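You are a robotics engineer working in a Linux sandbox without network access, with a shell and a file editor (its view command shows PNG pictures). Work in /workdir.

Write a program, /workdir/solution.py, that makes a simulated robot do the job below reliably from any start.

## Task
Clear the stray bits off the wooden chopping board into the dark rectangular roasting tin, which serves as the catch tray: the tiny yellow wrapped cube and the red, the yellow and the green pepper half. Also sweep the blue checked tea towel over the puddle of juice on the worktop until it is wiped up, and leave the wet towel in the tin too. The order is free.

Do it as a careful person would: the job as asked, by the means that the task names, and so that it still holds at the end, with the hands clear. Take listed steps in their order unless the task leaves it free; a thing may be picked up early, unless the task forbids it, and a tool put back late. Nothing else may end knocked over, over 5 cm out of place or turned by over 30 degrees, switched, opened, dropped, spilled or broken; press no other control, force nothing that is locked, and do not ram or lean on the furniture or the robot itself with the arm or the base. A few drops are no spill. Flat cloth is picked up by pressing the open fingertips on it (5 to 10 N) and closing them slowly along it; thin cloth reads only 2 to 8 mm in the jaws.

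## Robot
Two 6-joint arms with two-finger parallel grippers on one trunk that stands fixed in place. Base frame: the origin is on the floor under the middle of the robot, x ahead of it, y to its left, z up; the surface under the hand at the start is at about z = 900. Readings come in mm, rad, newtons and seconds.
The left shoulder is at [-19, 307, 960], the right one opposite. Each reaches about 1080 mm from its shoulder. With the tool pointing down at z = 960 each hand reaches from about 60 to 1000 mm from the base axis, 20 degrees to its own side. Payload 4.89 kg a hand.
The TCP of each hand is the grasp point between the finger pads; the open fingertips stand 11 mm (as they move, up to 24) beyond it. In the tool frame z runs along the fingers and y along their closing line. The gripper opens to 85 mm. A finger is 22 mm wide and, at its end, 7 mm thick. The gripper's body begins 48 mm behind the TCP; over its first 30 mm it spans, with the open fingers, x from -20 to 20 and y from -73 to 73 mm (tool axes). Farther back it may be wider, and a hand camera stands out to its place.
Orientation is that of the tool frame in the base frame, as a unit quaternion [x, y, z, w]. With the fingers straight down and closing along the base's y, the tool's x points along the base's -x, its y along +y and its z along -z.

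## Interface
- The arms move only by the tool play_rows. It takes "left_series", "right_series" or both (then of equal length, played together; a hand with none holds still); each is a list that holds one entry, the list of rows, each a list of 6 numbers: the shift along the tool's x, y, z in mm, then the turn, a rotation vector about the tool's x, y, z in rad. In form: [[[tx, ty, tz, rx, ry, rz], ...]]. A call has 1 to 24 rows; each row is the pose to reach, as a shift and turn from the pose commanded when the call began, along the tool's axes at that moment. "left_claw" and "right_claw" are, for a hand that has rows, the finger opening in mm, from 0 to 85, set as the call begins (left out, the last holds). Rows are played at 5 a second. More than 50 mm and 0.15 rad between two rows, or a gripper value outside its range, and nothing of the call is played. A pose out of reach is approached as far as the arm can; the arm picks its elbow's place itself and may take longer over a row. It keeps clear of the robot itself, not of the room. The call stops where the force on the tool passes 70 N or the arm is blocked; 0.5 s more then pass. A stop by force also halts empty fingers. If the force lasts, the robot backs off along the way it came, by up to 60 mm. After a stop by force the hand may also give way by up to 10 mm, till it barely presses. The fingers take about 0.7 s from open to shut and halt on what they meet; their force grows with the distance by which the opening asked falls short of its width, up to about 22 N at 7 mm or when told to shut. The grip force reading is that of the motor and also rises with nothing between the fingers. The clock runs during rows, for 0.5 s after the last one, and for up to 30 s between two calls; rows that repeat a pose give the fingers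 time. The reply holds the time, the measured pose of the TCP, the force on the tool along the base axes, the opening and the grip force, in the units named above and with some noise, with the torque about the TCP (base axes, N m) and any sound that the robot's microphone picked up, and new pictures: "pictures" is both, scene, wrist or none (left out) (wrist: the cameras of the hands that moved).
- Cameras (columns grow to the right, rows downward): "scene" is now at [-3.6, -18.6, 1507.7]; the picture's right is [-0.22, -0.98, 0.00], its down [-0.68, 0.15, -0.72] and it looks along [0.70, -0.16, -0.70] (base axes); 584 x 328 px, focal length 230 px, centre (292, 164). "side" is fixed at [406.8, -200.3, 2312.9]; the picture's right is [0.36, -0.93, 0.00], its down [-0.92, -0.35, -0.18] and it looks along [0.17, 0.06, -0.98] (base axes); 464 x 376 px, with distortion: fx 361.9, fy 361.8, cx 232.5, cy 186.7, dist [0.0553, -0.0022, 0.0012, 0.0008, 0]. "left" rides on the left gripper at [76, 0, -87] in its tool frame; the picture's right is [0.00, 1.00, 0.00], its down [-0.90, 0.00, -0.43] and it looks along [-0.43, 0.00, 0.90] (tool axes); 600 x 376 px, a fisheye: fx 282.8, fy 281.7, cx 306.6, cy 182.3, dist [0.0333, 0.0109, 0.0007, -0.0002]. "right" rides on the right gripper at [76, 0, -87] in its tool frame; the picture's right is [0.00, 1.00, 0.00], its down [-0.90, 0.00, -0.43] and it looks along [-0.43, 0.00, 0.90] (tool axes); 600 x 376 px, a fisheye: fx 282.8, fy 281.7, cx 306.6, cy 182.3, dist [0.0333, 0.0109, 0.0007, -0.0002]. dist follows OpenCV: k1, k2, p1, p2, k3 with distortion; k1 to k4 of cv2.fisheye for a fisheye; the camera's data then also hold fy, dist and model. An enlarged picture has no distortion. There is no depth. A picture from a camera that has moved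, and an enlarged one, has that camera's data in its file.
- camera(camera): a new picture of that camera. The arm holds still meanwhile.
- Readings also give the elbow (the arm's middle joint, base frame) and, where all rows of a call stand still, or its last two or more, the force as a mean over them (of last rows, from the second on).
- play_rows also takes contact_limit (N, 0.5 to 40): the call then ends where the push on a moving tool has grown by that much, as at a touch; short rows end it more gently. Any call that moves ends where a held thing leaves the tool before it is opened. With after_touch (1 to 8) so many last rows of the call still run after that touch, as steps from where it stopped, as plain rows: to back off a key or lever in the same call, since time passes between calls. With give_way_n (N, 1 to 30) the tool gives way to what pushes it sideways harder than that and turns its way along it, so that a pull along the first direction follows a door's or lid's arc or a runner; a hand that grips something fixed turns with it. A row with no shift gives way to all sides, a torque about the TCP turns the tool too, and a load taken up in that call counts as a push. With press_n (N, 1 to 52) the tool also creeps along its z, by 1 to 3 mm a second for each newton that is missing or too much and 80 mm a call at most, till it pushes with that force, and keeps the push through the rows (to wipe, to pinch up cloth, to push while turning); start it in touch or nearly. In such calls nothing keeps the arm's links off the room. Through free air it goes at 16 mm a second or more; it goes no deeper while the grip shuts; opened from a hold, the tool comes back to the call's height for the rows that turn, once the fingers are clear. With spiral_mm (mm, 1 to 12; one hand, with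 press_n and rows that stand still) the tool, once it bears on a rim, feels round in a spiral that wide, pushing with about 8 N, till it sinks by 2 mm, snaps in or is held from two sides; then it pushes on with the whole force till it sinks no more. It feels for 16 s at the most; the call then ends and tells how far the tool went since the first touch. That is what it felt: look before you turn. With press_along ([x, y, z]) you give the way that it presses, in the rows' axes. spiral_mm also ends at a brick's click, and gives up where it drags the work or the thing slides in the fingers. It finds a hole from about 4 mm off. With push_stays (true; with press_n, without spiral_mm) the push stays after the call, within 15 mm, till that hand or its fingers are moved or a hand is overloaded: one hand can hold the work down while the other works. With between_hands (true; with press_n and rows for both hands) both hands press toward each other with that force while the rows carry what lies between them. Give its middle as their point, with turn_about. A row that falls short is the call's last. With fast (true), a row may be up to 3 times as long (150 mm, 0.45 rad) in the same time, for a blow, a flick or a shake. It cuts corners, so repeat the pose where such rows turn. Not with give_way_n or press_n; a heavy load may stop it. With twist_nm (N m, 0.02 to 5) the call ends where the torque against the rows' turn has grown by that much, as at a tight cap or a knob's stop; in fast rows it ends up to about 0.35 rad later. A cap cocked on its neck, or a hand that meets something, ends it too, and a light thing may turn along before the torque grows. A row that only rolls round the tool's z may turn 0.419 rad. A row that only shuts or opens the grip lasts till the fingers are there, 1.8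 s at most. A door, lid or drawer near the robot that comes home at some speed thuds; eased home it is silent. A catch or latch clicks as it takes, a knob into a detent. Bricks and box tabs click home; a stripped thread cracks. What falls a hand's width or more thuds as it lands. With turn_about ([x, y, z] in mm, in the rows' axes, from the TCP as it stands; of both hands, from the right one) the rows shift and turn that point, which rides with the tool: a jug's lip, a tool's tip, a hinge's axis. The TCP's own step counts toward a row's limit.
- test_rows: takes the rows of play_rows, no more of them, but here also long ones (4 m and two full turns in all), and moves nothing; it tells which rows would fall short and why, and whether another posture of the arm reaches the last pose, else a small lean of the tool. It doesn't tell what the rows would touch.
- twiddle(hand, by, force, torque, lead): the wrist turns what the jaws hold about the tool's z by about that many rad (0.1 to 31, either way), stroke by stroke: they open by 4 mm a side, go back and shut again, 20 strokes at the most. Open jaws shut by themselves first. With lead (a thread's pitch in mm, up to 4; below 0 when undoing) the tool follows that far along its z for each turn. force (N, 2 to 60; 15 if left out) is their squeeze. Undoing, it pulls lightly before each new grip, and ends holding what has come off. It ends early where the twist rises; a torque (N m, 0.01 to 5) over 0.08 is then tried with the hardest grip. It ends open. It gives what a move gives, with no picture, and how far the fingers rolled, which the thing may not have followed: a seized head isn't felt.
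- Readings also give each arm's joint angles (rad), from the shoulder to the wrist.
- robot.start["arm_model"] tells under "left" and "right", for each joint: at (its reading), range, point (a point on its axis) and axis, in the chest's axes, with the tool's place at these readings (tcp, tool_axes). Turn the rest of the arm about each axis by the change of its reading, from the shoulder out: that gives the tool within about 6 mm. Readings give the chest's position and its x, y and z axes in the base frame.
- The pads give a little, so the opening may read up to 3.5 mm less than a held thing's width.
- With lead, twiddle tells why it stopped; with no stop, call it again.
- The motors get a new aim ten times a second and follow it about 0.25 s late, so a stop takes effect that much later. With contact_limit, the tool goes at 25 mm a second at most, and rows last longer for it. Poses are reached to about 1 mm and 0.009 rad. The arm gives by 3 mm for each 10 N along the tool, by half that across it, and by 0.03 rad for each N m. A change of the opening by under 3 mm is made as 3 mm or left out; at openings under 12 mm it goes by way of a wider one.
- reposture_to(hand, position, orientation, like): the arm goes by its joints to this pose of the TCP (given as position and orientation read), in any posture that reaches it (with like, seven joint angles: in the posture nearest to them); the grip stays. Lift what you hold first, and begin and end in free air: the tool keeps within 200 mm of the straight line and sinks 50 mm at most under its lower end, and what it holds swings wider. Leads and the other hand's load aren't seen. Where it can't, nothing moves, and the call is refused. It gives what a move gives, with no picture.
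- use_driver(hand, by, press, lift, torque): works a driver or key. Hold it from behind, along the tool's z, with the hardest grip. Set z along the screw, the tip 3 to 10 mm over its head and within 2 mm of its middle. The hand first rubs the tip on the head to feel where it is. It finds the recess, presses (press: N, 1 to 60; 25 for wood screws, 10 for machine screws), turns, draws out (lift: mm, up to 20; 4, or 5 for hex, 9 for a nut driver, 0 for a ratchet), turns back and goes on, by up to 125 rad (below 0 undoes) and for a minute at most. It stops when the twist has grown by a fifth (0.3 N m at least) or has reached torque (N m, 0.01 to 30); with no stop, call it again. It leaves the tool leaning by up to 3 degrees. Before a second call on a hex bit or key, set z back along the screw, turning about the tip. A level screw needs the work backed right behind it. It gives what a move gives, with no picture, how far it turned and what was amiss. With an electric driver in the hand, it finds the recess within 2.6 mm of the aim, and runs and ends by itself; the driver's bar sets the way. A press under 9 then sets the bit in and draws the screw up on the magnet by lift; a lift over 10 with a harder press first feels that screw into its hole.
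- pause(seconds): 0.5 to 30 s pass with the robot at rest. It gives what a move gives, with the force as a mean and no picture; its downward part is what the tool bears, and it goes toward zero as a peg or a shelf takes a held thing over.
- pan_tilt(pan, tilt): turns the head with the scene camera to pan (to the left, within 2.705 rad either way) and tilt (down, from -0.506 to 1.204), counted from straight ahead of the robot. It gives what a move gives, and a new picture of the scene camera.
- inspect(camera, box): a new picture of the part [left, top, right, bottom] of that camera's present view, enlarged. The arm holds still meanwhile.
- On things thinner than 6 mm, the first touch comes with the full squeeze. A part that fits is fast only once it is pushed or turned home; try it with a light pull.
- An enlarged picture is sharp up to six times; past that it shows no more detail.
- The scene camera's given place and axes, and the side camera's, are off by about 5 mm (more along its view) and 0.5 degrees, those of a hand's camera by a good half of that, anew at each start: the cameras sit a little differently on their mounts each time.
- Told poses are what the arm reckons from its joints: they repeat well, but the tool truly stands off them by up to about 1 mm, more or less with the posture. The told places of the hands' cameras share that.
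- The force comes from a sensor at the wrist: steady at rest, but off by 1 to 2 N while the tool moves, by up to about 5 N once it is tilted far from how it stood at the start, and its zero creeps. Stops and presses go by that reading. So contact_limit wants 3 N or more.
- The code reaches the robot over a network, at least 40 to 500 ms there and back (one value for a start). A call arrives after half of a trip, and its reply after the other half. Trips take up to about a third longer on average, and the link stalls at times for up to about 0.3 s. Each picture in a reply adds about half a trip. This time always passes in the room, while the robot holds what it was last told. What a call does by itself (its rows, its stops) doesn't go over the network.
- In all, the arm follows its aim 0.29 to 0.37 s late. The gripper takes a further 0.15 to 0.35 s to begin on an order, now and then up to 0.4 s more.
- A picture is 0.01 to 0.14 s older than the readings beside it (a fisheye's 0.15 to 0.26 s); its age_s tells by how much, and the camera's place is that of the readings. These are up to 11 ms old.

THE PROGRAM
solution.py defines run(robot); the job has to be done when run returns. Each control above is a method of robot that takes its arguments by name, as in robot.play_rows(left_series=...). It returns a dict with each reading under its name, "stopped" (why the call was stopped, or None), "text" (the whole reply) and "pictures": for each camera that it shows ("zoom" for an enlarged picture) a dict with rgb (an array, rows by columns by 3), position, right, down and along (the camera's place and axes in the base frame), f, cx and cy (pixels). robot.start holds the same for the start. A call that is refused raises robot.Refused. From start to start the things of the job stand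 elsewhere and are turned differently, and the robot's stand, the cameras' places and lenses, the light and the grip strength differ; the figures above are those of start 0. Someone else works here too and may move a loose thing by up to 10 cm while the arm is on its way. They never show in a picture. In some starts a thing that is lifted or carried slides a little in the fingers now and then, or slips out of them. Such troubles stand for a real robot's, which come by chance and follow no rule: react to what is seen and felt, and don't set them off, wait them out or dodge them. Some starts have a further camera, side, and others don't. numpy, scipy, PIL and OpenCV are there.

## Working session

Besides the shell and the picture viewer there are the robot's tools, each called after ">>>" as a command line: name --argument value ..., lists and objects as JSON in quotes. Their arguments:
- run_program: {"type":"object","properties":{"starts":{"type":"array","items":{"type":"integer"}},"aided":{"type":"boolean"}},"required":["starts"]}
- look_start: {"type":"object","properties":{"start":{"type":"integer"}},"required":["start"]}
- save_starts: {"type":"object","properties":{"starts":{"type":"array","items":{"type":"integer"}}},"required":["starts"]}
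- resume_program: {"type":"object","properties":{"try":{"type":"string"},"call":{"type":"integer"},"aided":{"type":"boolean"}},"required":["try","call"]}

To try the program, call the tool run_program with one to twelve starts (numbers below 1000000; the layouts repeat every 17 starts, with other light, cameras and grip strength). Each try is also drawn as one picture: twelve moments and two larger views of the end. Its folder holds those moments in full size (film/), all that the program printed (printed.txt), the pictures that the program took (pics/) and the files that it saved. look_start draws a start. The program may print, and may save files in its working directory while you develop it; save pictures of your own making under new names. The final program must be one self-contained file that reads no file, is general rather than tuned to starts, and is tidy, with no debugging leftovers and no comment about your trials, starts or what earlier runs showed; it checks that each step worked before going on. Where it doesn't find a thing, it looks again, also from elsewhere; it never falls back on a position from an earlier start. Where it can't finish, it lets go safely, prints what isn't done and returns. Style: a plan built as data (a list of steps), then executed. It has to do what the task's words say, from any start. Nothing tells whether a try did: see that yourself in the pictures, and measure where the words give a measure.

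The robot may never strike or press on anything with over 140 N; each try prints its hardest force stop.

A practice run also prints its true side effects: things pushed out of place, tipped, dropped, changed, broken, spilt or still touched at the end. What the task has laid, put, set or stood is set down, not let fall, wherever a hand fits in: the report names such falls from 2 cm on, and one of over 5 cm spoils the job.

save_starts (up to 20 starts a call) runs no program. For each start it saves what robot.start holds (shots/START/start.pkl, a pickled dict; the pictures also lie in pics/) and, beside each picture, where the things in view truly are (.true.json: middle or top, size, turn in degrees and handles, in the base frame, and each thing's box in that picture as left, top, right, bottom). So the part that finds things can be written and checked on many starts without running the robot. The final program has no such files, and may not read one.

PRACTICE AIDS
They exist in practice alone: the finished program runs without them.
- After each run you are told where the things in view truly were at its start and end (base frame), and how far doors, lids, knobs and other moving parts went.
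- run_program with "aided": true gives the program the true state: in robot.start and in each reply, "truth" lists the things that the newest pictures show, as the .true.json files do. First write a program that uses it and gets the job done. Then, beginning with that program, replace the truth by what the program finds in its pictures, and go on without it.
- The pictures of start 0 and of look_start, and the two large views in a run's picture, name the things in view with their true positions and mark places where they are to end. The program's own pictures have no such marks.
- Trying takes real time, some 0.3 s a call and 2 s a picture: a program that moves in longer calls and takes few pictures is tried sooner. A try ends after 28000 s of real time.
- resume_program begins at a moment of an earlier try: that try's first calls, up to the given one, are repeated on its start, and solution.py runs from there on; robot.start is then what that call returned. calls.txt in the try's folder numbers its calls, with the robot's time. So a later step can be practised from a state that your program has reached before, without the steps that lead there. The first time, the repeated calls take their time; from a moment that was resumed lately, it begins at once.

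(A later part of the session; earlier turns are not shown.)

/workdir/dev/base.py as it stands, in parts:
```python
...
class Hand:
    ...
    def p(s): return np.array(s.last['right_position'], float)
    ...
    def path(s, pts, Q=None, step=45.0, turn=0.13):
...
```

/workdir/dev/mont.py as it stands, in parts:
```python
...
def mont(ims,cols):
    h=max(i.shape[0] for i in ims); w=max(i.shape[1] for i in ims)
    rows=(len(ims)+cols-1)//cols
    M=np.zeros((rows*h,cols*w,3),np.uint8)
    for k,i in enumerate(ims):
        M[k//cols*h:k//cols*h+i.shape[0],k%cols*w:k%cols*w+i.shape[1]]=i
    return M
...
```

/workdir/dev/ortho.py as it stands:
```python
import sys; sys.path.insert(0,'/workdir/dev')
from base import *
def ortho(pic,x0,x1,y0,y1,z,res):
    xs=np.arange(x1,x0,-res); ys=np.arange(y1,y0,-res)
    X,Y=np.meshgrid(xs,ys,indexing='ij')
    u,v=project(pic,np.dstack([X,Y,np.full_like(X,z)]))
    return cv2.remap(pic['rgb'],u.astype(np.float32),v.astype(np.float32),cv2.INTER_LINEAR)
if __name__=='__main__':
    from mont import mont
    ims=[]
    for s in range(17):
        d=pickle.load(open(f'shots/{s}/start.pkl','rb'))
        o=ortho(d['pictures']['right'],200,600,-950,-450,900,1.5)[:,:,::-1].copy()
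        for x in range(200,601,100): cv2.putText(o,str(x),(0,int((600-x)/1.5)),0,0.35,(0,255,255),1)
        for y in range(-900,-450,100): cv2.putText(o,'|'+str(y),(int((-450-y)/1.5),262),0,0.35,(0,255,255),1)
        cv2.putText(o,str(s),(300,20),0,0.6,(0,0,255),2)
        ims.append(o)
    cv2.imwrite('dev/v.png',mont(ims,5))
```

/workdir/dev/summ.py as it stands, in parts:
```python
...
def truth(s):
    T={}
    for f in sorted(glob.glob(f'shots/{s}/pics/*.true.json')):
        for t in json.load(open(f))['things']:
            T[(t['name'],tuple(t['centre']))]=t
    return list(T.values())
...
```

>>> run_program --starts '[1,2,3,14,8,10]' --aided true

```text
start 1: the program ran to its end; ended at 25 s after 16 calls; force stops 0; side effects: none; picture: runs/005_start1/film.png
truly, at the start (base frame, mm): green pepper half middle [776.0, -237.0, 936.0], turned 97.0 degrees; roasting tin middle [390.0, -250.0, 932.0], turned -90.0 degrees; red pepper half middle [680.0, -310.0, 934.0], turned -97.0 degrees; yellow pepper half middle [681.0, -179.0, 933.0], turned -90.0 degrees; stock cube middle [612.0, -167.0, 923.0], turned -97.0 degrees; tea towel middle [690.0, -682.0, 903.0], its own corners [[853.0, -802.0, 901.0], [851.0, -797.0, 903.0], [844.0, -798.0, 904.0], [839.0, -798.0, 906.0]], 26% lying open; spring onion middle [380.0, 148.0, 904.0], turned -90.0 degrees; spring onion middle [452.0, 197.0, 904.0], turned -90.0 degrees; chopping board middle [698.0, -300.0, 909.0], turned -78.0 degrees; spring onion middle [425.0, 264.0, 905.0], turned -90.0 degrees; oil bowl middle [717.0, -444.0, 937.0], turned -90.0 degrees
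truly, at the end (base frame, mm): green pepper half middle [776.0, -237.0, 936.0], turned 97.0 degrees; roasting tin middle [390.0, -250.0, 932.0], turned -90.0 degrees; red pepper half middle [680.0, -310.0, 934.0], turned -97.0 degrees; yellow pepper half middle [681.0, -179.0, 933.0], turned -90.0 degrees; stock cube middle [612.0, -167.0, 923.0], turned -97.0 degrees; tea towel middle [690.0, -682.0, 903.0], its own corners [[853.0, -802.0, 901.0], [851.0, -797.0, 903.0], [844.0, -798.0, 904.0], [839.0, -798.0, 906.0]], 26% lying open; chopping board middle [698.0, -300.0, 909.0], turned -78.0 degrees; spring onion middle [425.0, 264.0, 905.0], turned -90.0 degrees; sea bream middle [712.0, -52.0, 920.0]; oil bowl middle [717.0, -444.0, 937.0], turned -90.0 degrees; teaspoon middle [410.0, 450.0, 907.0], turned -82.0 degrees; spring onion middle [452.0, 197.0, 904.0], turned -90.0 degrees; spring onion middle [380.0, 148.0, 904.0], turned -90.0 degrees; pastry brush middle [490.0, 470.0, 906.0], turned -75.0 degrees; baking dish middle [745.0, -4.0, 931.0], turned -82.0 degrees
t 4.3 p [399.8, -480.1, 1329.9] F [0.2, 0.5, 0.2] op 85.2 g 0.1 stop None
t 7.8 p [419.8, -649.5, 1200.2] F [0.0, 0.0, -0.3] op 85.2 g 0.1 stop None
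t 11.1 p [688.1, -298.9, 1246.8] F [-0.1, 0.1, 0.0] op 85.2 g 0.1 stop None
t 13.2 p [776.1, -238.0, 1050.1] F [-0.1, 0.2, 0.0] op 85.2 g 0.0 stop None
t 15.8 p [680.5, -178.7, 1049.5] F [0.5, 0.3, 0.0] op 85.2 g 0.1 stop None
t 19.5 p [680.6, -310.0, 1050.2] F [0.1, 0.4, 0.1] op 85.2 g 0.0 stop None
t 22.0 p [611.6, -167.1, 1049.8] F [-0.3, -0.4, -0.2] op 85.2 g 0.1 stop None
t 24.4 p [389.9, -249.2, 1019.0] F [-0.1, 0.2, 0.0] op 85.2 g 0.1 stop None

start 2: the program ran to its end; ended at 23 s after 16 calls; force stops 0; side effects: none; picture: runs/005_start2/film.png
truly, at the start (base frame, mm): green pepper half middle [769.0, -227.0, 936.0], turned 174.0 degrees; roasting tin middle [390.0, -200.0, 932.0], turned -90.0 degrees; red pepper half middle [635.0, -250.0, 934.0], turned 135.0 degrees; yellow pepper half middle [588.0, -153.0, 933.0], turned 2.0 degrees; stock cube middle [644.0, -343.0, 923.0], turned 73.0 degrees; tea towel middle [690.0, -632.0, 903.0], its own corners [[853.0, -752.0, 901.0], [851.0, -747.0, 903.0], [844.0, -748.0, 904.0], [840.0, -747.0, 906.0]], 26% lying open; spring onion middle [380.0, 198.0, 904.0], turned -90.0 degrees; spring onion middle [452.0, 247.0, 904.0], turned -90.0 degrees; spring onion middle [425.0, 314.0, 905.0], turned -90.0 degrees; oil bowl middle [717.0, -394.0, 937.0], turned -90.0 degrees; chopping board middle [698.0, -250.0, 909.0], turned -78.0 degrees; sea bream middle [712.0, -2.0, 920.0]; sea bream middle [725.0, 90.0, 919.0]
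truly, at the end (base frame, mm): green pepper half middle [769.0, -227.0, 936.0], turned 174.0 degrees; roasting tin middle [390.0, -200.0, 932.0], turned -90.0 degrees; red pepper half middle [635.0, -250.0, 934.0], turned 135.0 degrees; yellow pepper half middle [588.0, -153.0, 933.0], turned 2.0 degrees; stock cube middle [644.0, -343.0, 923.0], turned 73.0 degrees; tea towel middle [690.0, -632.0, 903.0], its own corners [[853.0, -752.0, 901.0], [851.0, -747.0, 903.0], [844.0, -748.0, 904.0], [840.0, -747.0, 906.0]], 26% lying open; chopping board middle [698.0, -250.0, 909.0], turned -78.0 degrees; spring onion middle [425.0, 314.0, 905.0], turned -90.0 degrees; sea bream middle [712.0, -2.0, 920.0]; spring onion middle [452.0, 247.0, 904.0], turned -90.0 degrees; oil bowl middle [717.0, -394.0, 937.0], turned -90.0 degrees; spring onion middle [380.0, 198.0, 904.0], turned -90.0 degrees; teaspoon middle [410.0, 500.0, 907.0], turned -82.0 degrees; baking dish middle [745.0, 46.0, 931.0], turned -82.0 degrees; pastry brush middle [490.0, 520.0, 906.0], turned -75.0 degrees
t 4.2 p [399.7, -480.4, 1330.3] F [-0.1, 0.6, -0.1] op 85.1 g 0.1 stop None
t 7.3 p [420.1, -598.9, 1199.6] F [0.2, 0.2, 0.4] op 85.1 g 0.0 stop None
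t 10.5 p [687.8, -249.0, 1246.6] F [0.2, 0.1, 0.3] op 85.1 g 0.1 stop None
t 12.5 p [769.2, -227.4, 1049.5] F [0.0, -0.2, 0.4] op 85.1 g 0.0 stop None
t 14.9 p [587.9, -153.4, 1049.7] F [0.5, 0.2, 0.2] op 85.1 g 0.1 stop None
t 18.5 p [635.2, -250.2, 1050.7] F [-0.3, 0.1, -0.1] op 85.1 g 0.0 stop None
t 20.9 p [644.1, -342.7, 1049.8] F [0.3, 0.5, 0.2] op 85.1 g 0.0 stop None
t 23.3 p [390.5, -198.1, 1019.4] F [0.1, -0.2, -0.1] op 85.1 g 0.0 stop None

start 3: the program ran to its end; ended at 33 s after 16 calls; force stops 0; side effects: none; picture: runs/005_start3/film.png
truly, at the start (base frame, mm): green pepper half middle [767.0, -295.0, 936.0], turned -148.0 degrees; roasting tin middle [390.0, -250.0, 932.0], turned -90.0 degrees; red pepper half middle [625.0, -319.0, 934.0], turned 31.0 degrees; yellow pepper half middle [593.0, -198.0, 933.0], turned -86.0 degrees; stock cube middle [644.0, -439.0, 923.0], turned 101.0 degrees; tea towel middle [690.0, -682.0, 903.0], its own corners [[853.0, -802.0, 901.0], [851.0, -797.0, 903.0], [844.0, -798.0, 904.0], [840.0, -797.0, 906.0]], 26% lying open; spring onion middle [380.0, 148.0, 904.0], turned -90.0 degrees; spring onion middle [452.0, 197.0, 904.0], turned -90.0 degrees; spring onion middle [425.0, 264.0, 905.0], turned -90.0 degrees; oil bowl middle [717.0, -444.0, 937.0], turned -90.0 degrees; chopping board middle [698.0, -300.0, 909.0], turned -78.0 degrees; sea bream middle [725.0, 40.0, 919.0]; sea bream middle [712.0, -52.0, 920.0]
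truly, at the end (base frame, mm): green pepper half middle [767.0, -295.0, 936.0], turned -148.0 degrees; roasting tin middle [390.0, -250.0, 932.0], turned -90.0 degrees; red pepper half middle [625.0, -319.0, 934.0], turned 31.0 degrees; yellow pepper half middle [593.0, -198.0, 933.0], turned -86.0 degrees; stock cube middle [644.0, -439.0, 923.0], turned 101.0 degrees; tea towel middle [690.0, -682.0, 903.0], its own corners [[853.0, -802.0, 901.0], [851.0, -797.0, 903.0], [844.0, -798.0, 904.0], [840.0, -797.0, 906.0]], 26% lying open; chopping board middle [698.0, -300.0, 909.0], turned -78.0 degrees; spring onion middle [425.0, 264.0, 905.0], turned -90.0 degrees; sea bream middle [712.0, -52.0, 920.0]; oil bowl middle [717.0, -444.0, 937.0], turned -90.0 degrees; teaspoon middle [410.0, 450.0, 907.0], turned -82.0 degrees; spring onion middle [452.0, 197.0, 904.0], turned -90.0 degrees; spring onion middle [380.0, 148.0, 904.0], turned -90.0 degrees; pastry brush middle [490.0, 470.0, 906.0], turned -75.0 degrees; baking dish middle [745.0, -4.0, 931.0], turned -82.0 degrees
t 4.7 p [399.5, -479.8, 1329.8] F [0.3, 0.2, -0.8] op 85.1 g 0.0 stop None
t 9.3 p [419.5, -649.5, 1200.1] F [-0.1, 0.5, -0.5] op 85.1 g 0.1 stop None
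t 13.4 p [688.5, -299.7, 1245.7] F [0.2, 0.0, -0.2] op 85.1 g 0.0 stop None
t 16.5 p [767.4, -294.8, 1050.3] F [0.3, 0.2, -0.1] op 85.1 g 0.2 stop None
t 19.9 p [593.0, -198.2, 1049.1] F [0.6, 0.1, -0.2] op 85.1 g 0.1 stop None
t 24.7 p [624.8, -319.3, 1050.7] F [0.0, 0.7, -0.2] op 85.1 g 0.0 stop None
t 28.4 p [643.6, -438.9, 1050.8] F [-0.1, 0.2, -0.3] op 85.1 g 0.1 stop None
t 32.1 p [390.4, -249.4, 1018.4] F [0.3, -0.1, -0.4] op 85.1 g 0.0 stop None

start 14: the program ran to its end; ended at 24 s after 16 calls; force stops 0; side effects: none; picture: runs/005_start14/film.png
truly, at the start (base frame, mm): green pepper half middle [772.0, -252.0, 936.0], turned 87.0 degrees; roasting tin middle [390.0, -250.0, 932.0], turned -90.0 degrees; red pepper half middle [590.0, -205.0, 934.0], turned 170.0 degrees; yellow pepper half middle [679.0, -233.0, 933.0], turned -5.0 degrees; stock cube middle [632.0, -477.0, 923.0], turned 53.0 degrees; tea towel middle [690.0, -682.0, 903.0], its own corners [[853.0, -802.0, 901.0], [851.0, -797.0, 903.0], [844.0, -798.0, 904.0], [840.0, -797.0, 906.0]], 26% lying open; spring onion middle [380.0, 148.0, 904.0], turned -90.0 degrees; spring onion middle [452.0, 197.0, 904.0], turned -90.0 degrees; spring onion middle [425.0, 264.0, 905.0], turned -90.0 degrees; sea bream middle [725.0, 40.0, 919.0]; sea bream middle [712.0, -52.0, 920.0]; baking dish middle [745.0, -4.0, 931.0], turned -82.0 degrees; top sea bream middle [787.0, -24.0, 928.0]; chopping board middle [698.0, -300.0, 909.0], turned -78.0 degrees; oil bowl middle [717.0, -444.0, 937.0], turned -90.0 degrees
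truly, at the end (base frame, mm): green pepper half middle [772.0, -252.0, 936.0], turned 87.0 degrees; roasting tin middle [390.0, -250.0, 932.0], turned -90.0 degrees; red pepper half middle [590.0, -205.0, 934.0], turned 170.0 degrees; yellow pepper half middle [679.0, -233.0, 933.0], turned -5.0 degrees; stock cube middle [632.0, -477.0, 923.0], turned 53.0 degrees; tea towel middle [690.0, -682.0, 903.0], its own corners [[853.0, -802.0, 901.0], [851.0, -797.0, 903.0], [844.0, -798.0, 904.0], [840.0, -797.0, 906.0]], 26% lying open; chopping board middle [698.0, -300.0, 909.0], turned -78.0 degrees; spring onion middle [425.0, 264.0, 905.0], turned -90.0 degrees; sea bream middle [712.0, -52.0, 920.0]; oil bowl middle [717.0, -444.0, 937.0], turned -90.0 degrees; teaspoon middle [410.0, 450.0, 907.0], turned -82.0 degrees; spring onion middle [452.0, 197.0, 904.0], turned -90.0 degrees; spring onion middle [380.0, 148.0, 904.0], turned -90.0 degrees; pastry brush middle [490.0, 470.0, 906.0], turned -75.0 degrees; baking dish middle [745.0, -4.0, 931.0], turned -82.0 degrees
t 4.2 p [399.7, -479.4, 1330.5] F [-0.1, 0.1, 0.4] op 85.2 g 0.0 stop None
t 7.6 p [419.2, -650.2, 1200.3] F [0.2, 0.8, 0.7] op 85.2 g 0.0 stop None
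t 10.7 p [688.8, -299.6, 1247.0] F [-0.5, 0.0, 0.5] op 85.2 g 0.1 stop None
t 12.8 p [772.8, -252.2, 1050.8] F [0.1, -0.5, 0.3] op 85.2 g 0.0 stop None
t 15.2 p [679.5, -232.8, 1049.9] F [0.3, -0.1, 0.3] op 85.2 g 0.1 stop None
t 18.9 p [589.5, -205.1, 1049.6] F [0.3, 0.2, 0.1] op 85.2 g 0.1 stop None
t 21.5 p [631.1, -477.5, 1048.8] F [0.2, 0.3, -0.1] op 85.2 g 0.0 stop None
t 24.1 p [389.9, -249.9, 1019.4] F [0.3, 0.1, 0.2] op 85.2 g 0.1 stop None

start 8: the program ran to its end; ended at 30 s after 16 calls; force stops 0; side effects: none; picture: runs/005_start8/film.png
truly, at the start (base frame, mm): green pepper half middle [817.0, -395.0, 936.0], turned -148.0 degrees; roasting tin middle [436.0, -349.0, 932.0], turned -90.0 degrees; red pepper half middle [690.0, -431.0, 934.0], turned -149.0 degrees; yellow pepper half middle [776.0, -284.0, 933.0], turned 176.0 degrees; stock cube middle [665.0, -343.0, 923.0], turned -127.0 degrees; tea towel middle [740.0, -782.0, 903.0], its own corners [[903.0, -902.0, 901.0], [901.0, -897.0, 903.0], [894.0, -898.0, 904.0], [889.0, -898.0, 906.0]], 26% lying open; spring onion middle [430.0, 48.0, 904.0], turned -90.0 degrees; spring onion middle [502.0, 97.0, 904.0], turned -90.0 degrees; spring onion middle [475.0, 164.0, 905.0], turned -90.0 degrees; oil bowl middle [767.0, -545.0, 937.0], turned -90.0 degrees; chopping board middle [748.0, -400.0, 909.0], turned -78.0 degrees
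truly, at the end (base frame, mm): green pepper half middle [817.0, -395.0, 936.0], turned -148.0 degrees; roasting tin middle [436.0, -349.0, 932.0], turned -90.0 degrees; red pepper half middle [690.0, -431.0, 934.0], turned -149.0 degrees; yellow pepper half middle [776.0, -284.0, 933.0], turned 176.0 degrees; stock cube middle [665.0, -343.0, 923.0], turned -127.0 degrees; tea towel middle [740.0, -782.0, 903.0], its own corners [[903.0, -902.0, 901.0], [901.0, -897.0, 903.0], [894.0, -898.0, 904.0], [889.0, -898.0, 906.0]], 26% lying open; chopping board middle [748.0, -400.0, 909.0], turned -78.0 degrees; teaspoon middle [460.0, 350.0, 907.0], turned -82.0 degrees; sea bream middle [762.0, -152.0, 920.0]; oil bowl middle [767.0, -545.0, 937.0], turned -90.0 degrees; spring onion middle [430.0, 48.0, 904.0], turned -90.0 degrees; pastry brush middle [540.0, 370.0, 906.0], turned -75.0 degrees; spring onion middle [475.0, 164.0, 905.0], turned -90.0 degrees; baking dish middle [795.0, -104.0, 931.0], turned -82.0 degrees; spring onion middle [502.0, 97.0, 904.0], turned -90.0 degrees
t 4.7 p [400.0, -479.8, 1330.2] F [0.4, 0.1, -0.1] op 85.3 g 0.0 stop None
t 9.3 p [470.5, -749.1, 1199.3] F [-0.4, -0.3, 0.0] op 85.3 g 0.0 stop None
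t 13.2 p [736.6, -398.2, 1248.5] F [-0.5, -0.6, 0.2] op 85.3 g 0.1 stop None
t 16.0 p [817.2, -396.0, 1049.7] F [-0.1, 0.3, 0.4] op 85.3 g 0.1 stop None
t 19.2 p [775.6, -283.2, 1050.6] F [0.1, -0.4, 0.1] op 85.3 g 0.1 stop None
t 23.5 p [689.3, -431.2, 1050.8] F [0.5, 0.1, -0.2] op 85.3 g 0.0 stop None
t 26.7 p [665.3, -343.0, 1050.5] F [-0.2, -0.5, 0.3] op 85.3 g 0.1 stop None
t 29.6 p [435.8, -349.4, 1020.4] F [0.5, 0.1, 0.4] op 85.3 g 0.1 stop None

start 10: the program ran to its end; ended at 23 s after 16 calls; force stops 0; side effects: none; picture: runs/005_start10/film.png
truly, at the start (base frame, mm): green pepper half middle [767.0, -245.0, 936.0], turned -148.0 degrees; roasting tin middle [369.0, -293.0, 932.0], turned -89.0 degrees; red pepper half middle [626.0, -223.0, 934.0], turned -46.0 degrees; yellow pepper half middle [681.0, -129.0, 933.0], turned -90.0 degrees; stock cube middle [620.0, -358.0, 923.0], turned -131.0 degrees; tea towel middle [690.0, -632.0, 903.0], its own corners [[853.0, -752.0, 901.0], [851.0, -747.0, 903.0], [844.0, -748.0, 904.0], [839.0, -748.0, 906.0]], 26% lying open; spring onion middle [380.0, 198.0, 904.0], turned -90.0 degrees; spring onion middle [452.0, 247.0, 904.0], turned -90.0 degrees; oil bowl middle [717.0, -394.0, 937.0], turned -90.0 degrees; spring onion middle [425.0, 314.0, 905.0], turned -90.0 degrees; sea bream middle [712.0, -2.0, 920.0]; chopping board middle [698.0, -250.0, 909.0], turned -78.0 degrees; sea bream middle [725.0, 90.0, 919.0]
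truly, at the end (base frame, mm): green pepper half middle [767.0, -245.0, 936.0], turned -148.0 degrees; roasting tin middle [373.0, -295.0, 932.0], turned -89.0 degrees; red pepper half middle [626.0, -223.0, 934.0], turned -46.0 degrees; yellow pepper half middle [681.0, -129.0, 933.0], turned -90.0 degrees; stock cube middle [620.0, -358.0, 923.0], turned -131.0 degrees; tea towel middle [690.0, -632.0, 903.0], its own corners [[853.0, -752.0, 901.0], [851.0, -747.0, 903.0], [844.0, -748.0, 904.0], [839.0, -748.0, 906.0]], 26% lying open; chopping board middle [698.0, -250.0, 909.0], turned -78.0 degrees; oil bowl middle [717.0, -394.0, 937.0], turned -90.0 degrees; spring onion middle [425.0, 314.0, 905.0], turned -90.0 degrees; spring onion middle [452.0, 247.0, 904.0], turned -90.0 degrees; spring onion middle [380.0, 198.0, 904.0], turned -90.0 degrees; teaspoon middle [410.0, 500.0, 907.0], turned -82.0 degrees; pastry brush middle [490.0, 520.0, 906.0], turned -75.0 degrees
t 4.0 p [400.1, -479.4, 1330.2] F [0.1, 0.3, 0.1] op 85.2 g 0.0 stop None
t 7.1 p [419.6, -599.9, 1199.8] F [0.1, 0.2, 0.1] op 85.2 g 0.1 stop None
t 10.1 p [688.2, -249.3, 1246.2] F [-0.3, -0.1, 0.1] op 85.2 g 0.1 stop None
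t 12.0 p [766.8, -245.9, 1050.4] F [-0.5, 0.0, 0.1] op 85.2 g 0.1 stop None
t 14.4 p [680.8, -128.2, 1050.1] F [0.0, -0.2, 0.1] op 85.2 g 0.1 stop None
t 17.9 p [626.0, -223.1, 1050.6] F [0.5, 0.1, -0.1] op 85.2 g 0.0 stop None
t 20.3 p [619.5, -358.4, 1049.8] F [-0.1, 0.3, -0.6] op 85.2 g 0.0 stop None
t 22.5 p [372.8, -295.0, 1019.5] F [0.1, 0.5, 0.3] op 85.2 g 0.1 stop None
```

```bash
cd /workdir; ls runs; ls runs/*_start1
```

```text
002_start0
003_start0
004_start0
005_start1
005_start10
005_start14
005_start2
005_start3
005_start8
01_survey.pkl
02_head.pkl
03_puddle.pkl
04_board.pkl
05_green.pkl
06_yellow.pkl
07_red.pkl
08_stock.pkl
09_tinlow.pkl
calls.txt
film
film.png
pics
printed.txt
solution.py
truth.pkl
```

```bash
cd /workdir; cat > dev/v1.py <<'E'
import sys; sys.path.insert(0,'/workdir/dev')
from ortho import *; from mont import mont
ims=[]
for s in (1,2,3,14,8,10):
    r=pickle.load(open(f'runs/005_start{s}/04_board.pkl','rb'))
    ims.append(r['pictures']['zoom']['rgb'][:,:,::-1])
cv2.imwrite('dev/v.png',mont(ims,3))
ims=[]
for n in ('05_green','06_yellow','07_red','08_stock'):
  for s in (1,2,3,14,8,10):
    r=pickle.load(open(f'runs/005_start{s}/{n}.pkl','rb'))
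    T=pickle.load(open(f'runs/005_start{s}/truth.pkl','rb'))
    t=[v for k,v in T.items() if k.startswith(n[3:])][0]; c=t['centre']
    o=ortho(r['pictures']['zoom'],c[0]-75,c[0]+75,c[1]-75,c[1]+75,t['foot_top_z'][1]-(3 if n!='08_stock' else 0),0.5)[:,:,::-1].copy()
    a=np.radians(t['yaw']); e1=np.array([np.cos(a),np.sin(a)]); e2=np.array([-np.sin(a),np.cos(a)])
    P=[i*e1*t['size'][0]/2+j*e2*t['size'][1]/2 for i,j in ((1,1),(1,-1),(-1,-1),(-1,1))]
    cv2.polylines(o,[np.array([[150-2*p[1],150-2*p[0]] for p in P]).astype(np.int32)],True,(255,0,255),1)
    ims.append(o)
cv2.imwrite('dev/v2.png',mont(ims,6))
E
python3 dev/v1.py
```

```text
(no output)
```

View /workdir/dev/v.png

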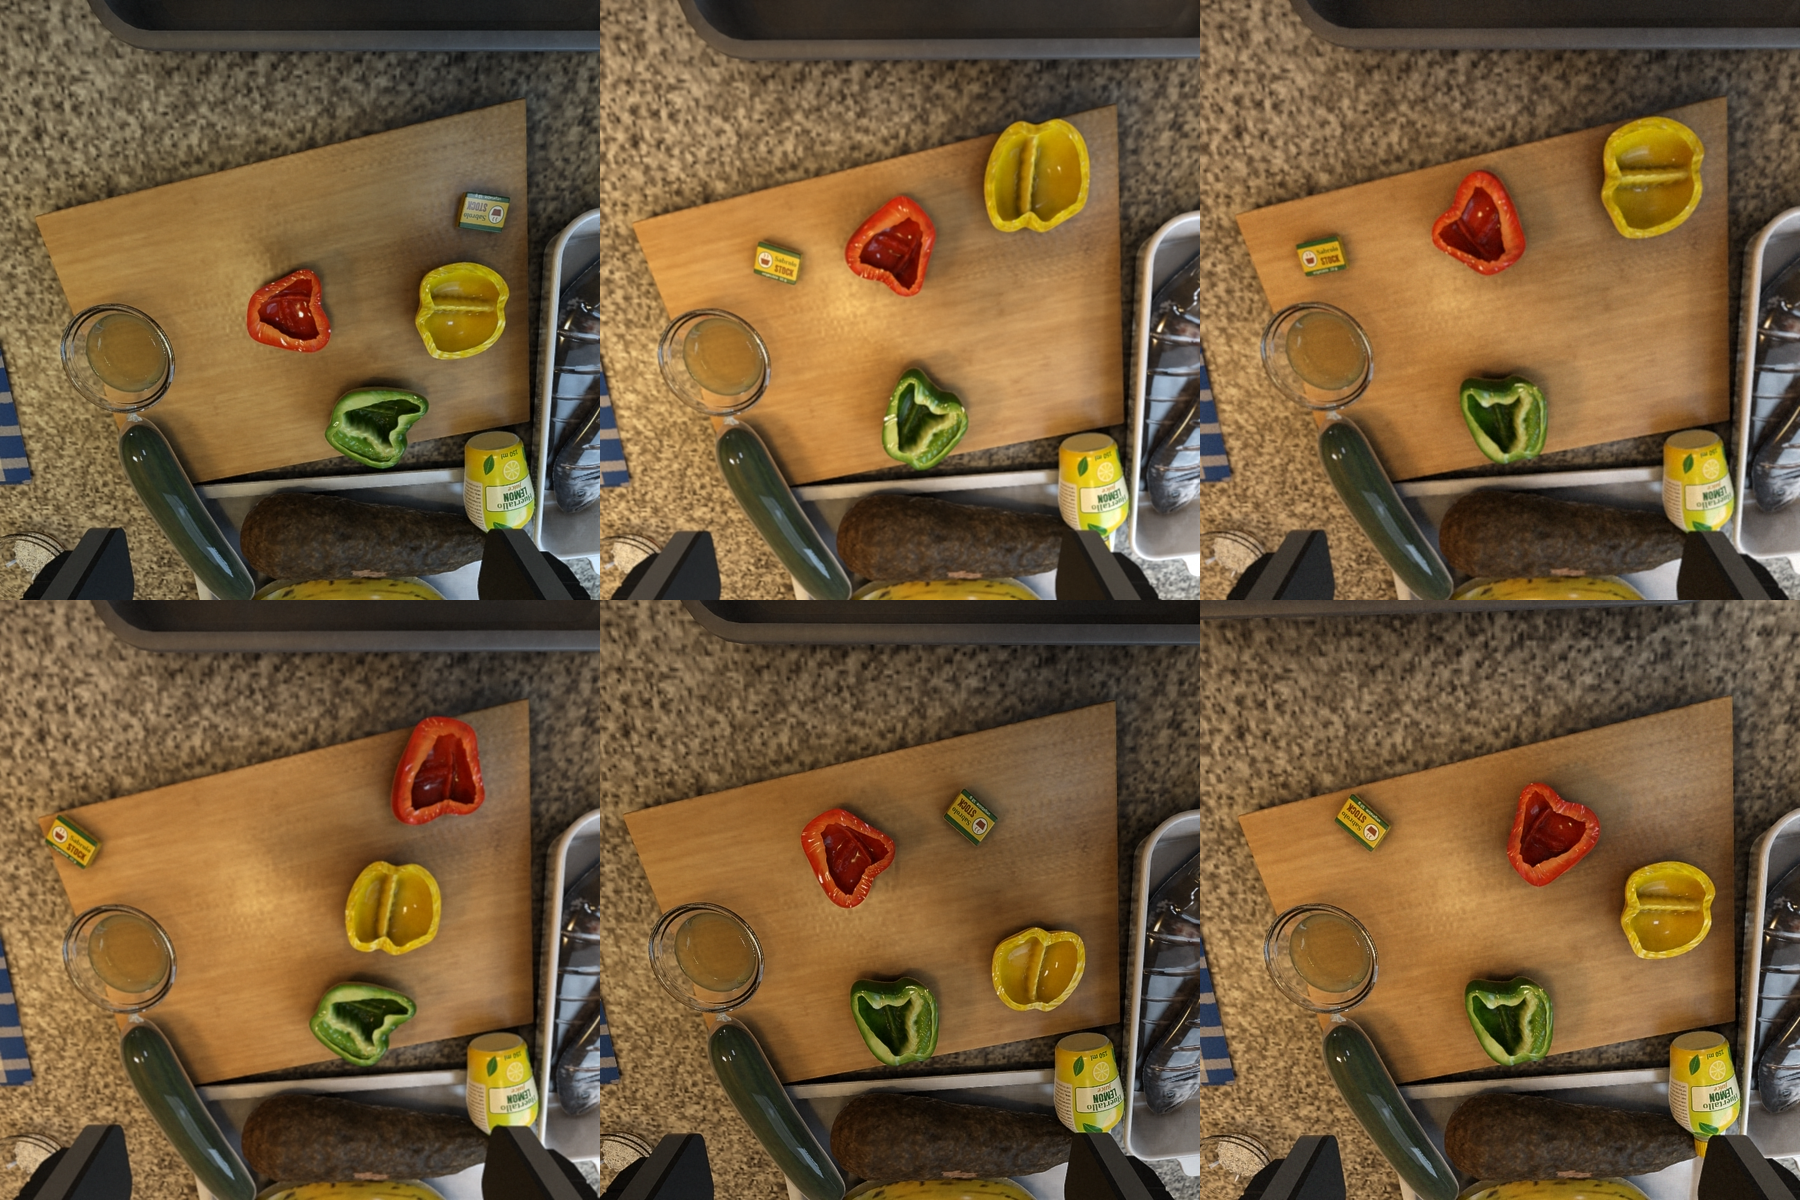

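View /workdir/dev/v2.png

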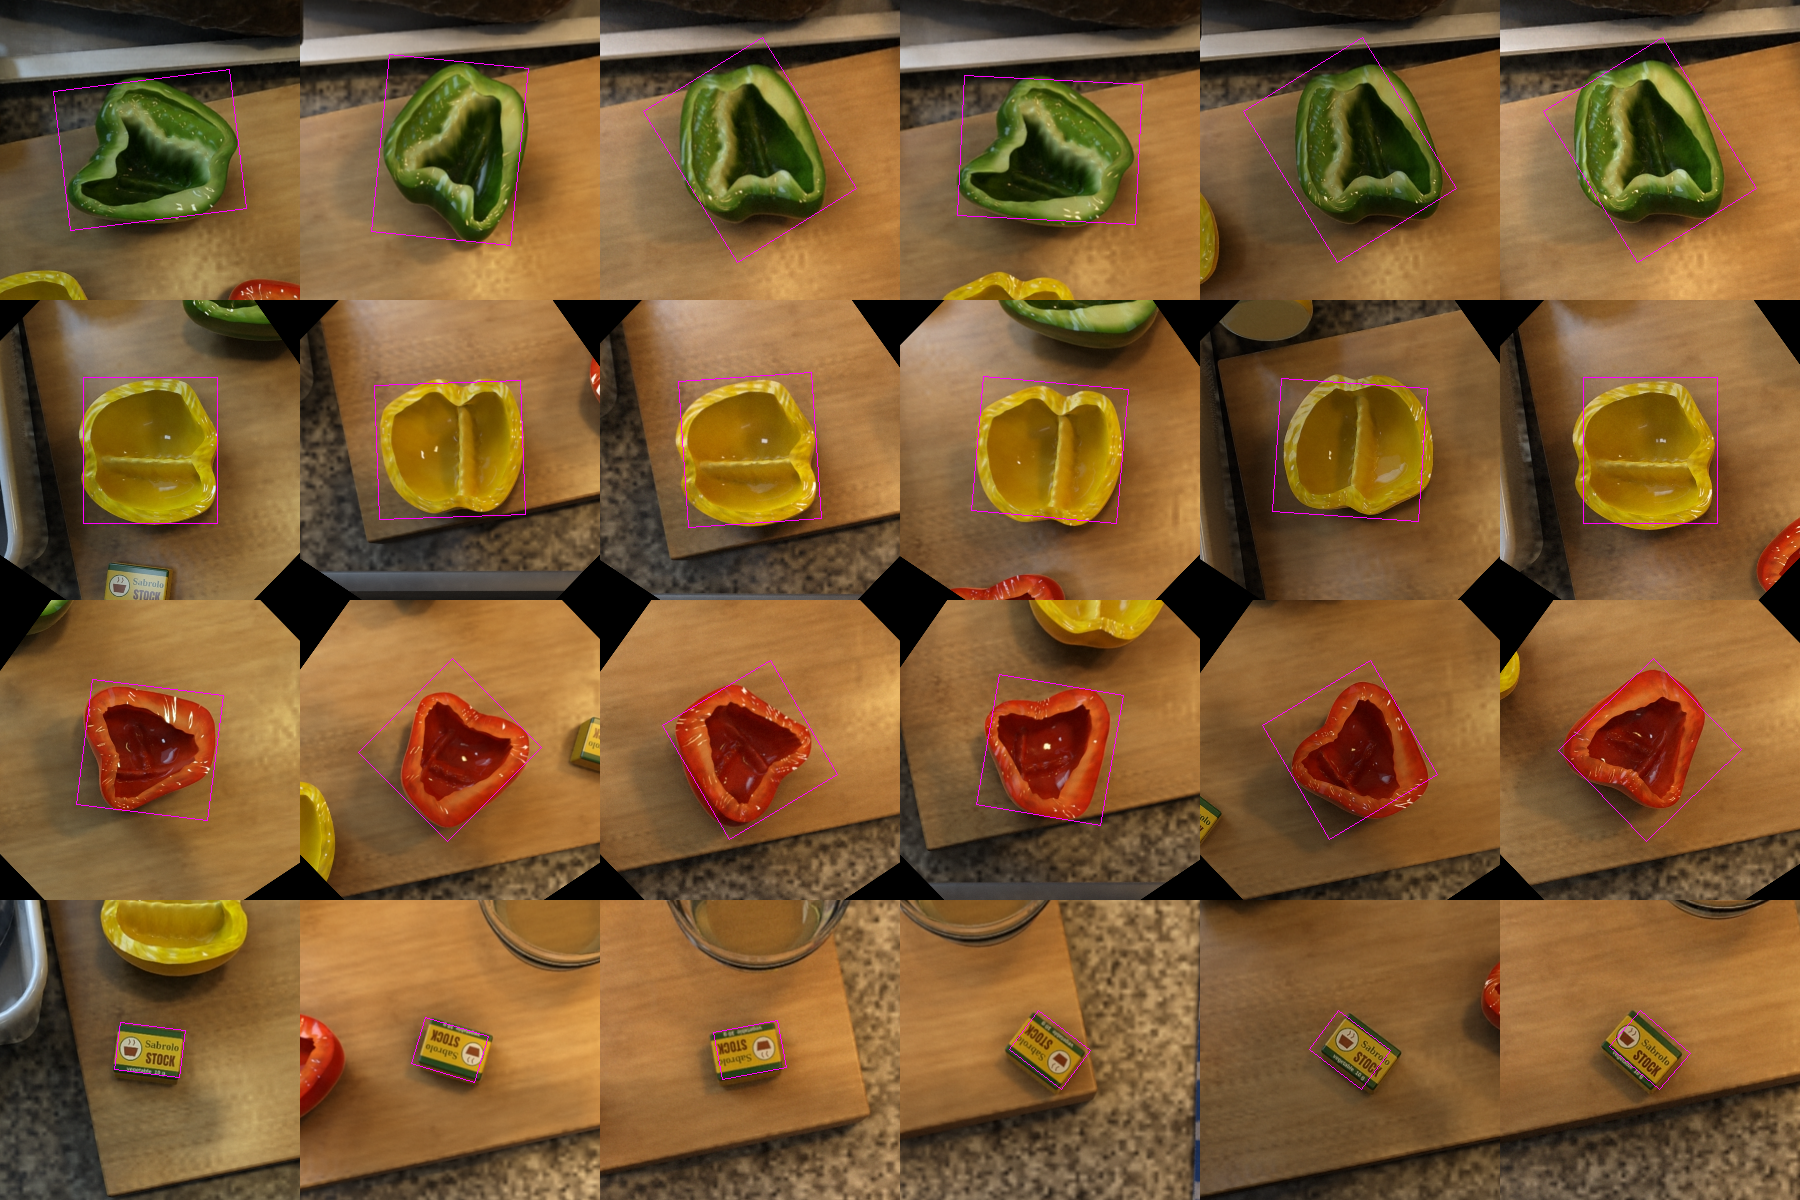

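```bash
cd /workdir; cat > dev/v2.py <<'E'
import sys; sys.path.insert(0,'/workdir/dev')
from ortho import *; from mont import mont
s=1
L=lambda n,c='zoom':pickle.load(open(f'runs/005_start{s}/{n}.pkl','rb'))['pictures'][c]
A,B=L('04_board'),L('05_green')
ims=[]
for z in (915,925,935,945):
    a=ortho(A,740,860,-330,-150,z,0.5); b=ortho(B,740,860,-330,-150,z,0.5)
    o=np.hstack([a[:,:180],b[:,180:]])[:,:,::-1].copy()
    for x in range(750,860,10): cv2.putText(o,'-'+str(x),(0,int((860-x)*2)+4),0,0.35,(0,255,255),1)
    cv2.putText(o,str(z),(300,230),0,0.6,(0,255,255),1)
    ims.append(o)
top=mont(ims,4)
ims=[]
for s in (1,10):
  for n,c,z in (('01_survey','right',965),('02_head','scene',965),('09_tinlow','scene',965),('09_tinlow','right',965)):
    ims.append(ortho(L(n,c),150,650,-610,110,z,2)[:,:,::-1])
cv2.imwrite('dev/v.png',np.vstack([top,mont(ims,4)]))
E
python3 dev/v2.py
```

```text
(no output)
```

View /workdir/dev/v.png

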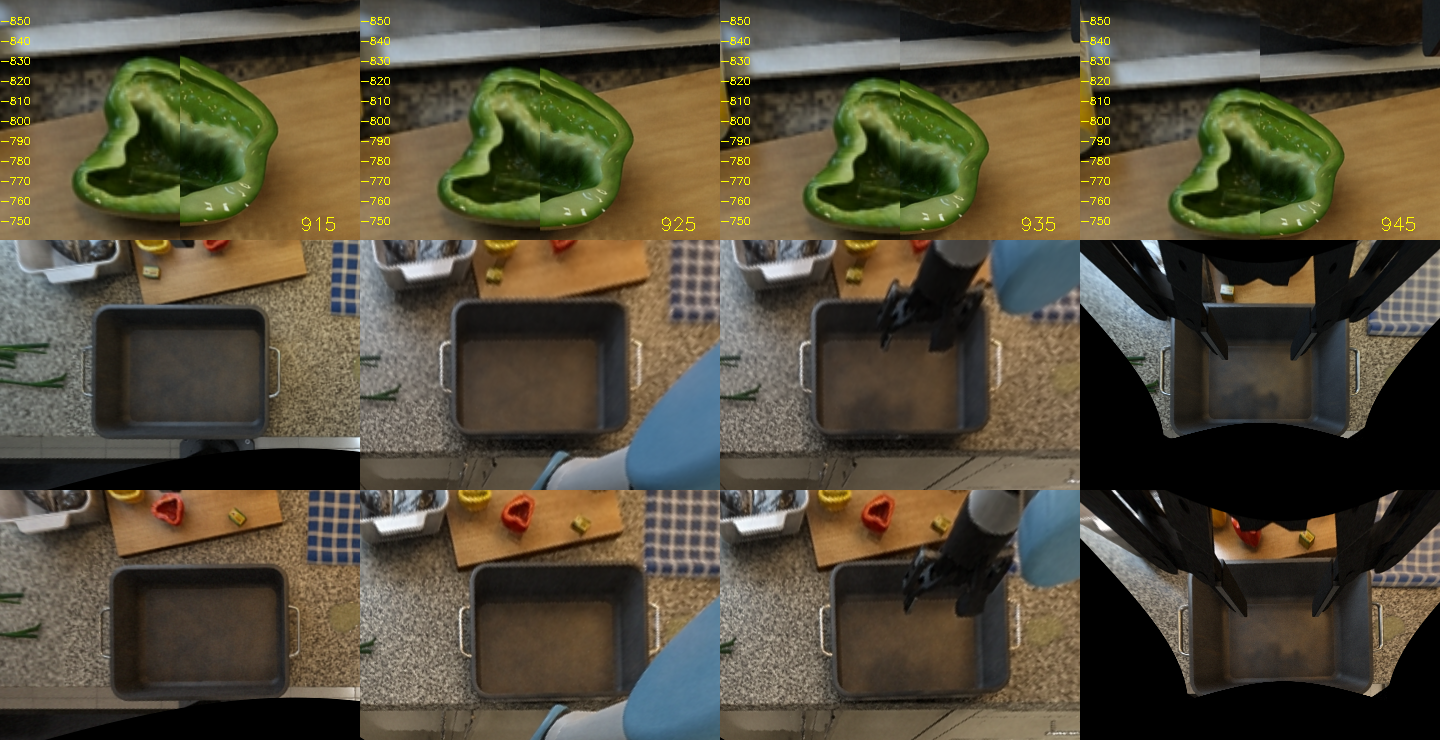

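```bash
cd /workdir
cat > dev/v3.py <<'E'
import sys; sys.path.insert(0,'/workdir/dev')
from ortho import *; from mont import mont
ims=[]
for s in (1,14,8):
    r=pickle.load(open(f'runs/005_start{s}/04_board.pkl','rb'))
    T=pickle.load(open(f'runs/005_start{s}/truth.pkl','rb')); c=T['chopping board']['centre']
    o=ortho(r['pictures']['zoom'],c[0]-170,c[0]+190,c[1]-220,c[1]+230,918,1.0)
    g=np.log(cv2.GaussianBlur(o.astype(np.float32),(0,0),0.8)+6)
    a=g[...,0]-g[...,1]; b=g[...,1]-g[...,2]; L=g[...,1]
    a0,b0=np.median(a[110:270,100:350]),np.median(b[110:270,100:350]); print(s,a0,b0,np.median(o[110:270,100:350],axis=(0,1)))
    cm=lambda x,k: cv2.applyColorMap(np.clip(128+x*128/k,0,255).astype(np.uint8),cv2.COLORMAP_JET)
    e=np.hypot(cv2.Sobel(L,-1,1,0),cv2.Sobel(L,-1,0,1))/8
    ims+=[o[:,:,::-1],cm(a-a0,0.4),cm(b-b0,0.8),cm(e-0.05,0.05)]
cv2.imwrite('dev/v.png',mont(ims,4))
E
python3 dev/v3.py
```

```text
1 0.24746251 0.5556047 [138. 106.  60.]
14 0.3323059 0.6245744 [170. 122.  62.]
8 0.33934975 0.63216805 [137.  95.  48.]
```

View /workdir/dev/v.png

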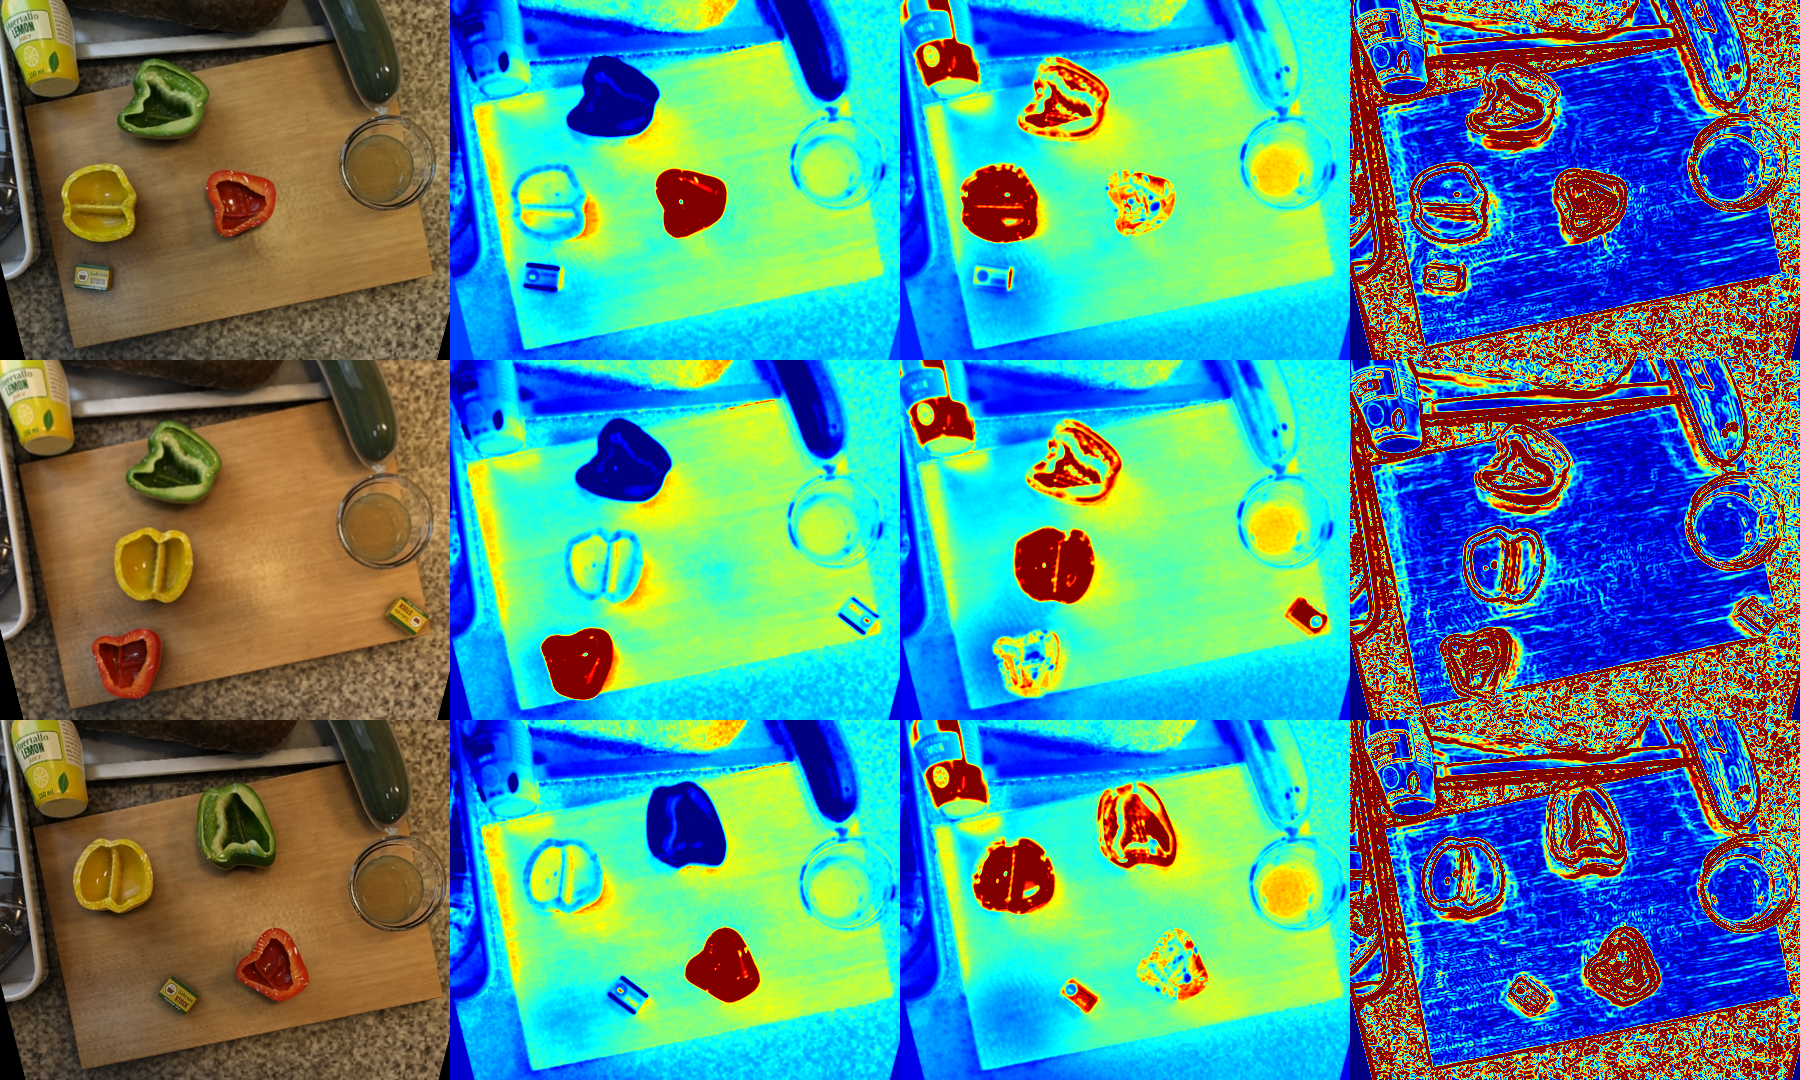

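>>> save_starts --starts '[17,18,19,20,21,22,23,24,25,26,27,28,29,30,31,32,33,34,35,36]'

```text
shots/17: start.pkl, pics/000_scene.true.json, pics/000_right.true.json, pics/000_left.true.json, pics/000_side.true.json
shots/18: start.pkl, pics/000_scene.true.json, pics/000_right.true.json, pics/000_left.true.json, pics/000_side.true.json
shots/19: start.pkl, pics/000_scene.true.json, pics/000_right.true.json, pics/000_left.true.json, pics/000_side.true.json
shots/20: start.pkl, pics/000_scene.true.json, pics/000_right.true.json, pics/000_left.true.json, pics/000_side.true.json
shots/21: start.pkl, pics/000_scene.true.json, pics/000_right.true.json, pics/000_left.true.json, pics/000_side.true.json
shots/22: start.pkl, pics/000_scene.true.json, pics/000_right.true.json, pics/000_left.true.json, pics/000_side.true.json
shots/23: start.pkl, pics/000_scene.true.json, pics/000_right.true.json, pics/000_left.true.json, pics/000_side.true.json
shots/24: start.pkl, pics/000_scene.true.json, pics/000_right.true.json, pics/000_left.true.json, pics/000_side.true.json
shots/25: start.pkl, pics/000_scene.true.json, pics/000_right.true.json, pics/000_left.true.json, pics/000_side.true.json
shots/26: start.pkl, pics/000_scene.true.json, pics/000_right.true.json, pics/000_left.true.json, pics/000_side.true.json
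shots/27: start.pkl, pics/000_scene.true.json, pics/000_right.true.json, pics/000_left.true.json, pics/000_side.true.json
shots/28: start.pkl, pics/000_scene.true.json, pics/000_right.true.json, pics/000_left.true.json, pics/000_side.true.json
shots/29: start.pkl, pics/000_scene.true.json, pics/000_right.true.json, pics/000_left.true.json, pics/000_side.true.json
shots/30: start.pkl, pics/000_scene.true.json, pics/000_right.true.json, pics/000_left.true.json, pics/000_side.true.json
shots/31: start.pkl, pics/000_scene.true.json, pics/000_right.true.json, pics/000_left.true.json, pics/000_side.true.json
shots/32: start.pkl, pics/000_scene.true.json, pics/000_right.true.json, pics/000_left.true.json, pics/000_side.true.json
shots/33: start.pkl, pics/000_scene.true.json, pics/000_right.true.json, pics/000_left.true.json, pics/000_side.true.json
shots/34: start.pkl, pics/000_scene.true.json, pics/000_right.true.json, pics/000_left.true.json, pics/000_side.true.json
shots/35: start.pkl, pics/000_scene.true.json, pics/000_right.true.json, pics/000_left.true.json, pics/000_side.true.json
shots/36: start.pkl, pics/000_scene.true.json, pics/000_right.true.json, pics/000_left.true.json, pics/000_side.true.json
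```

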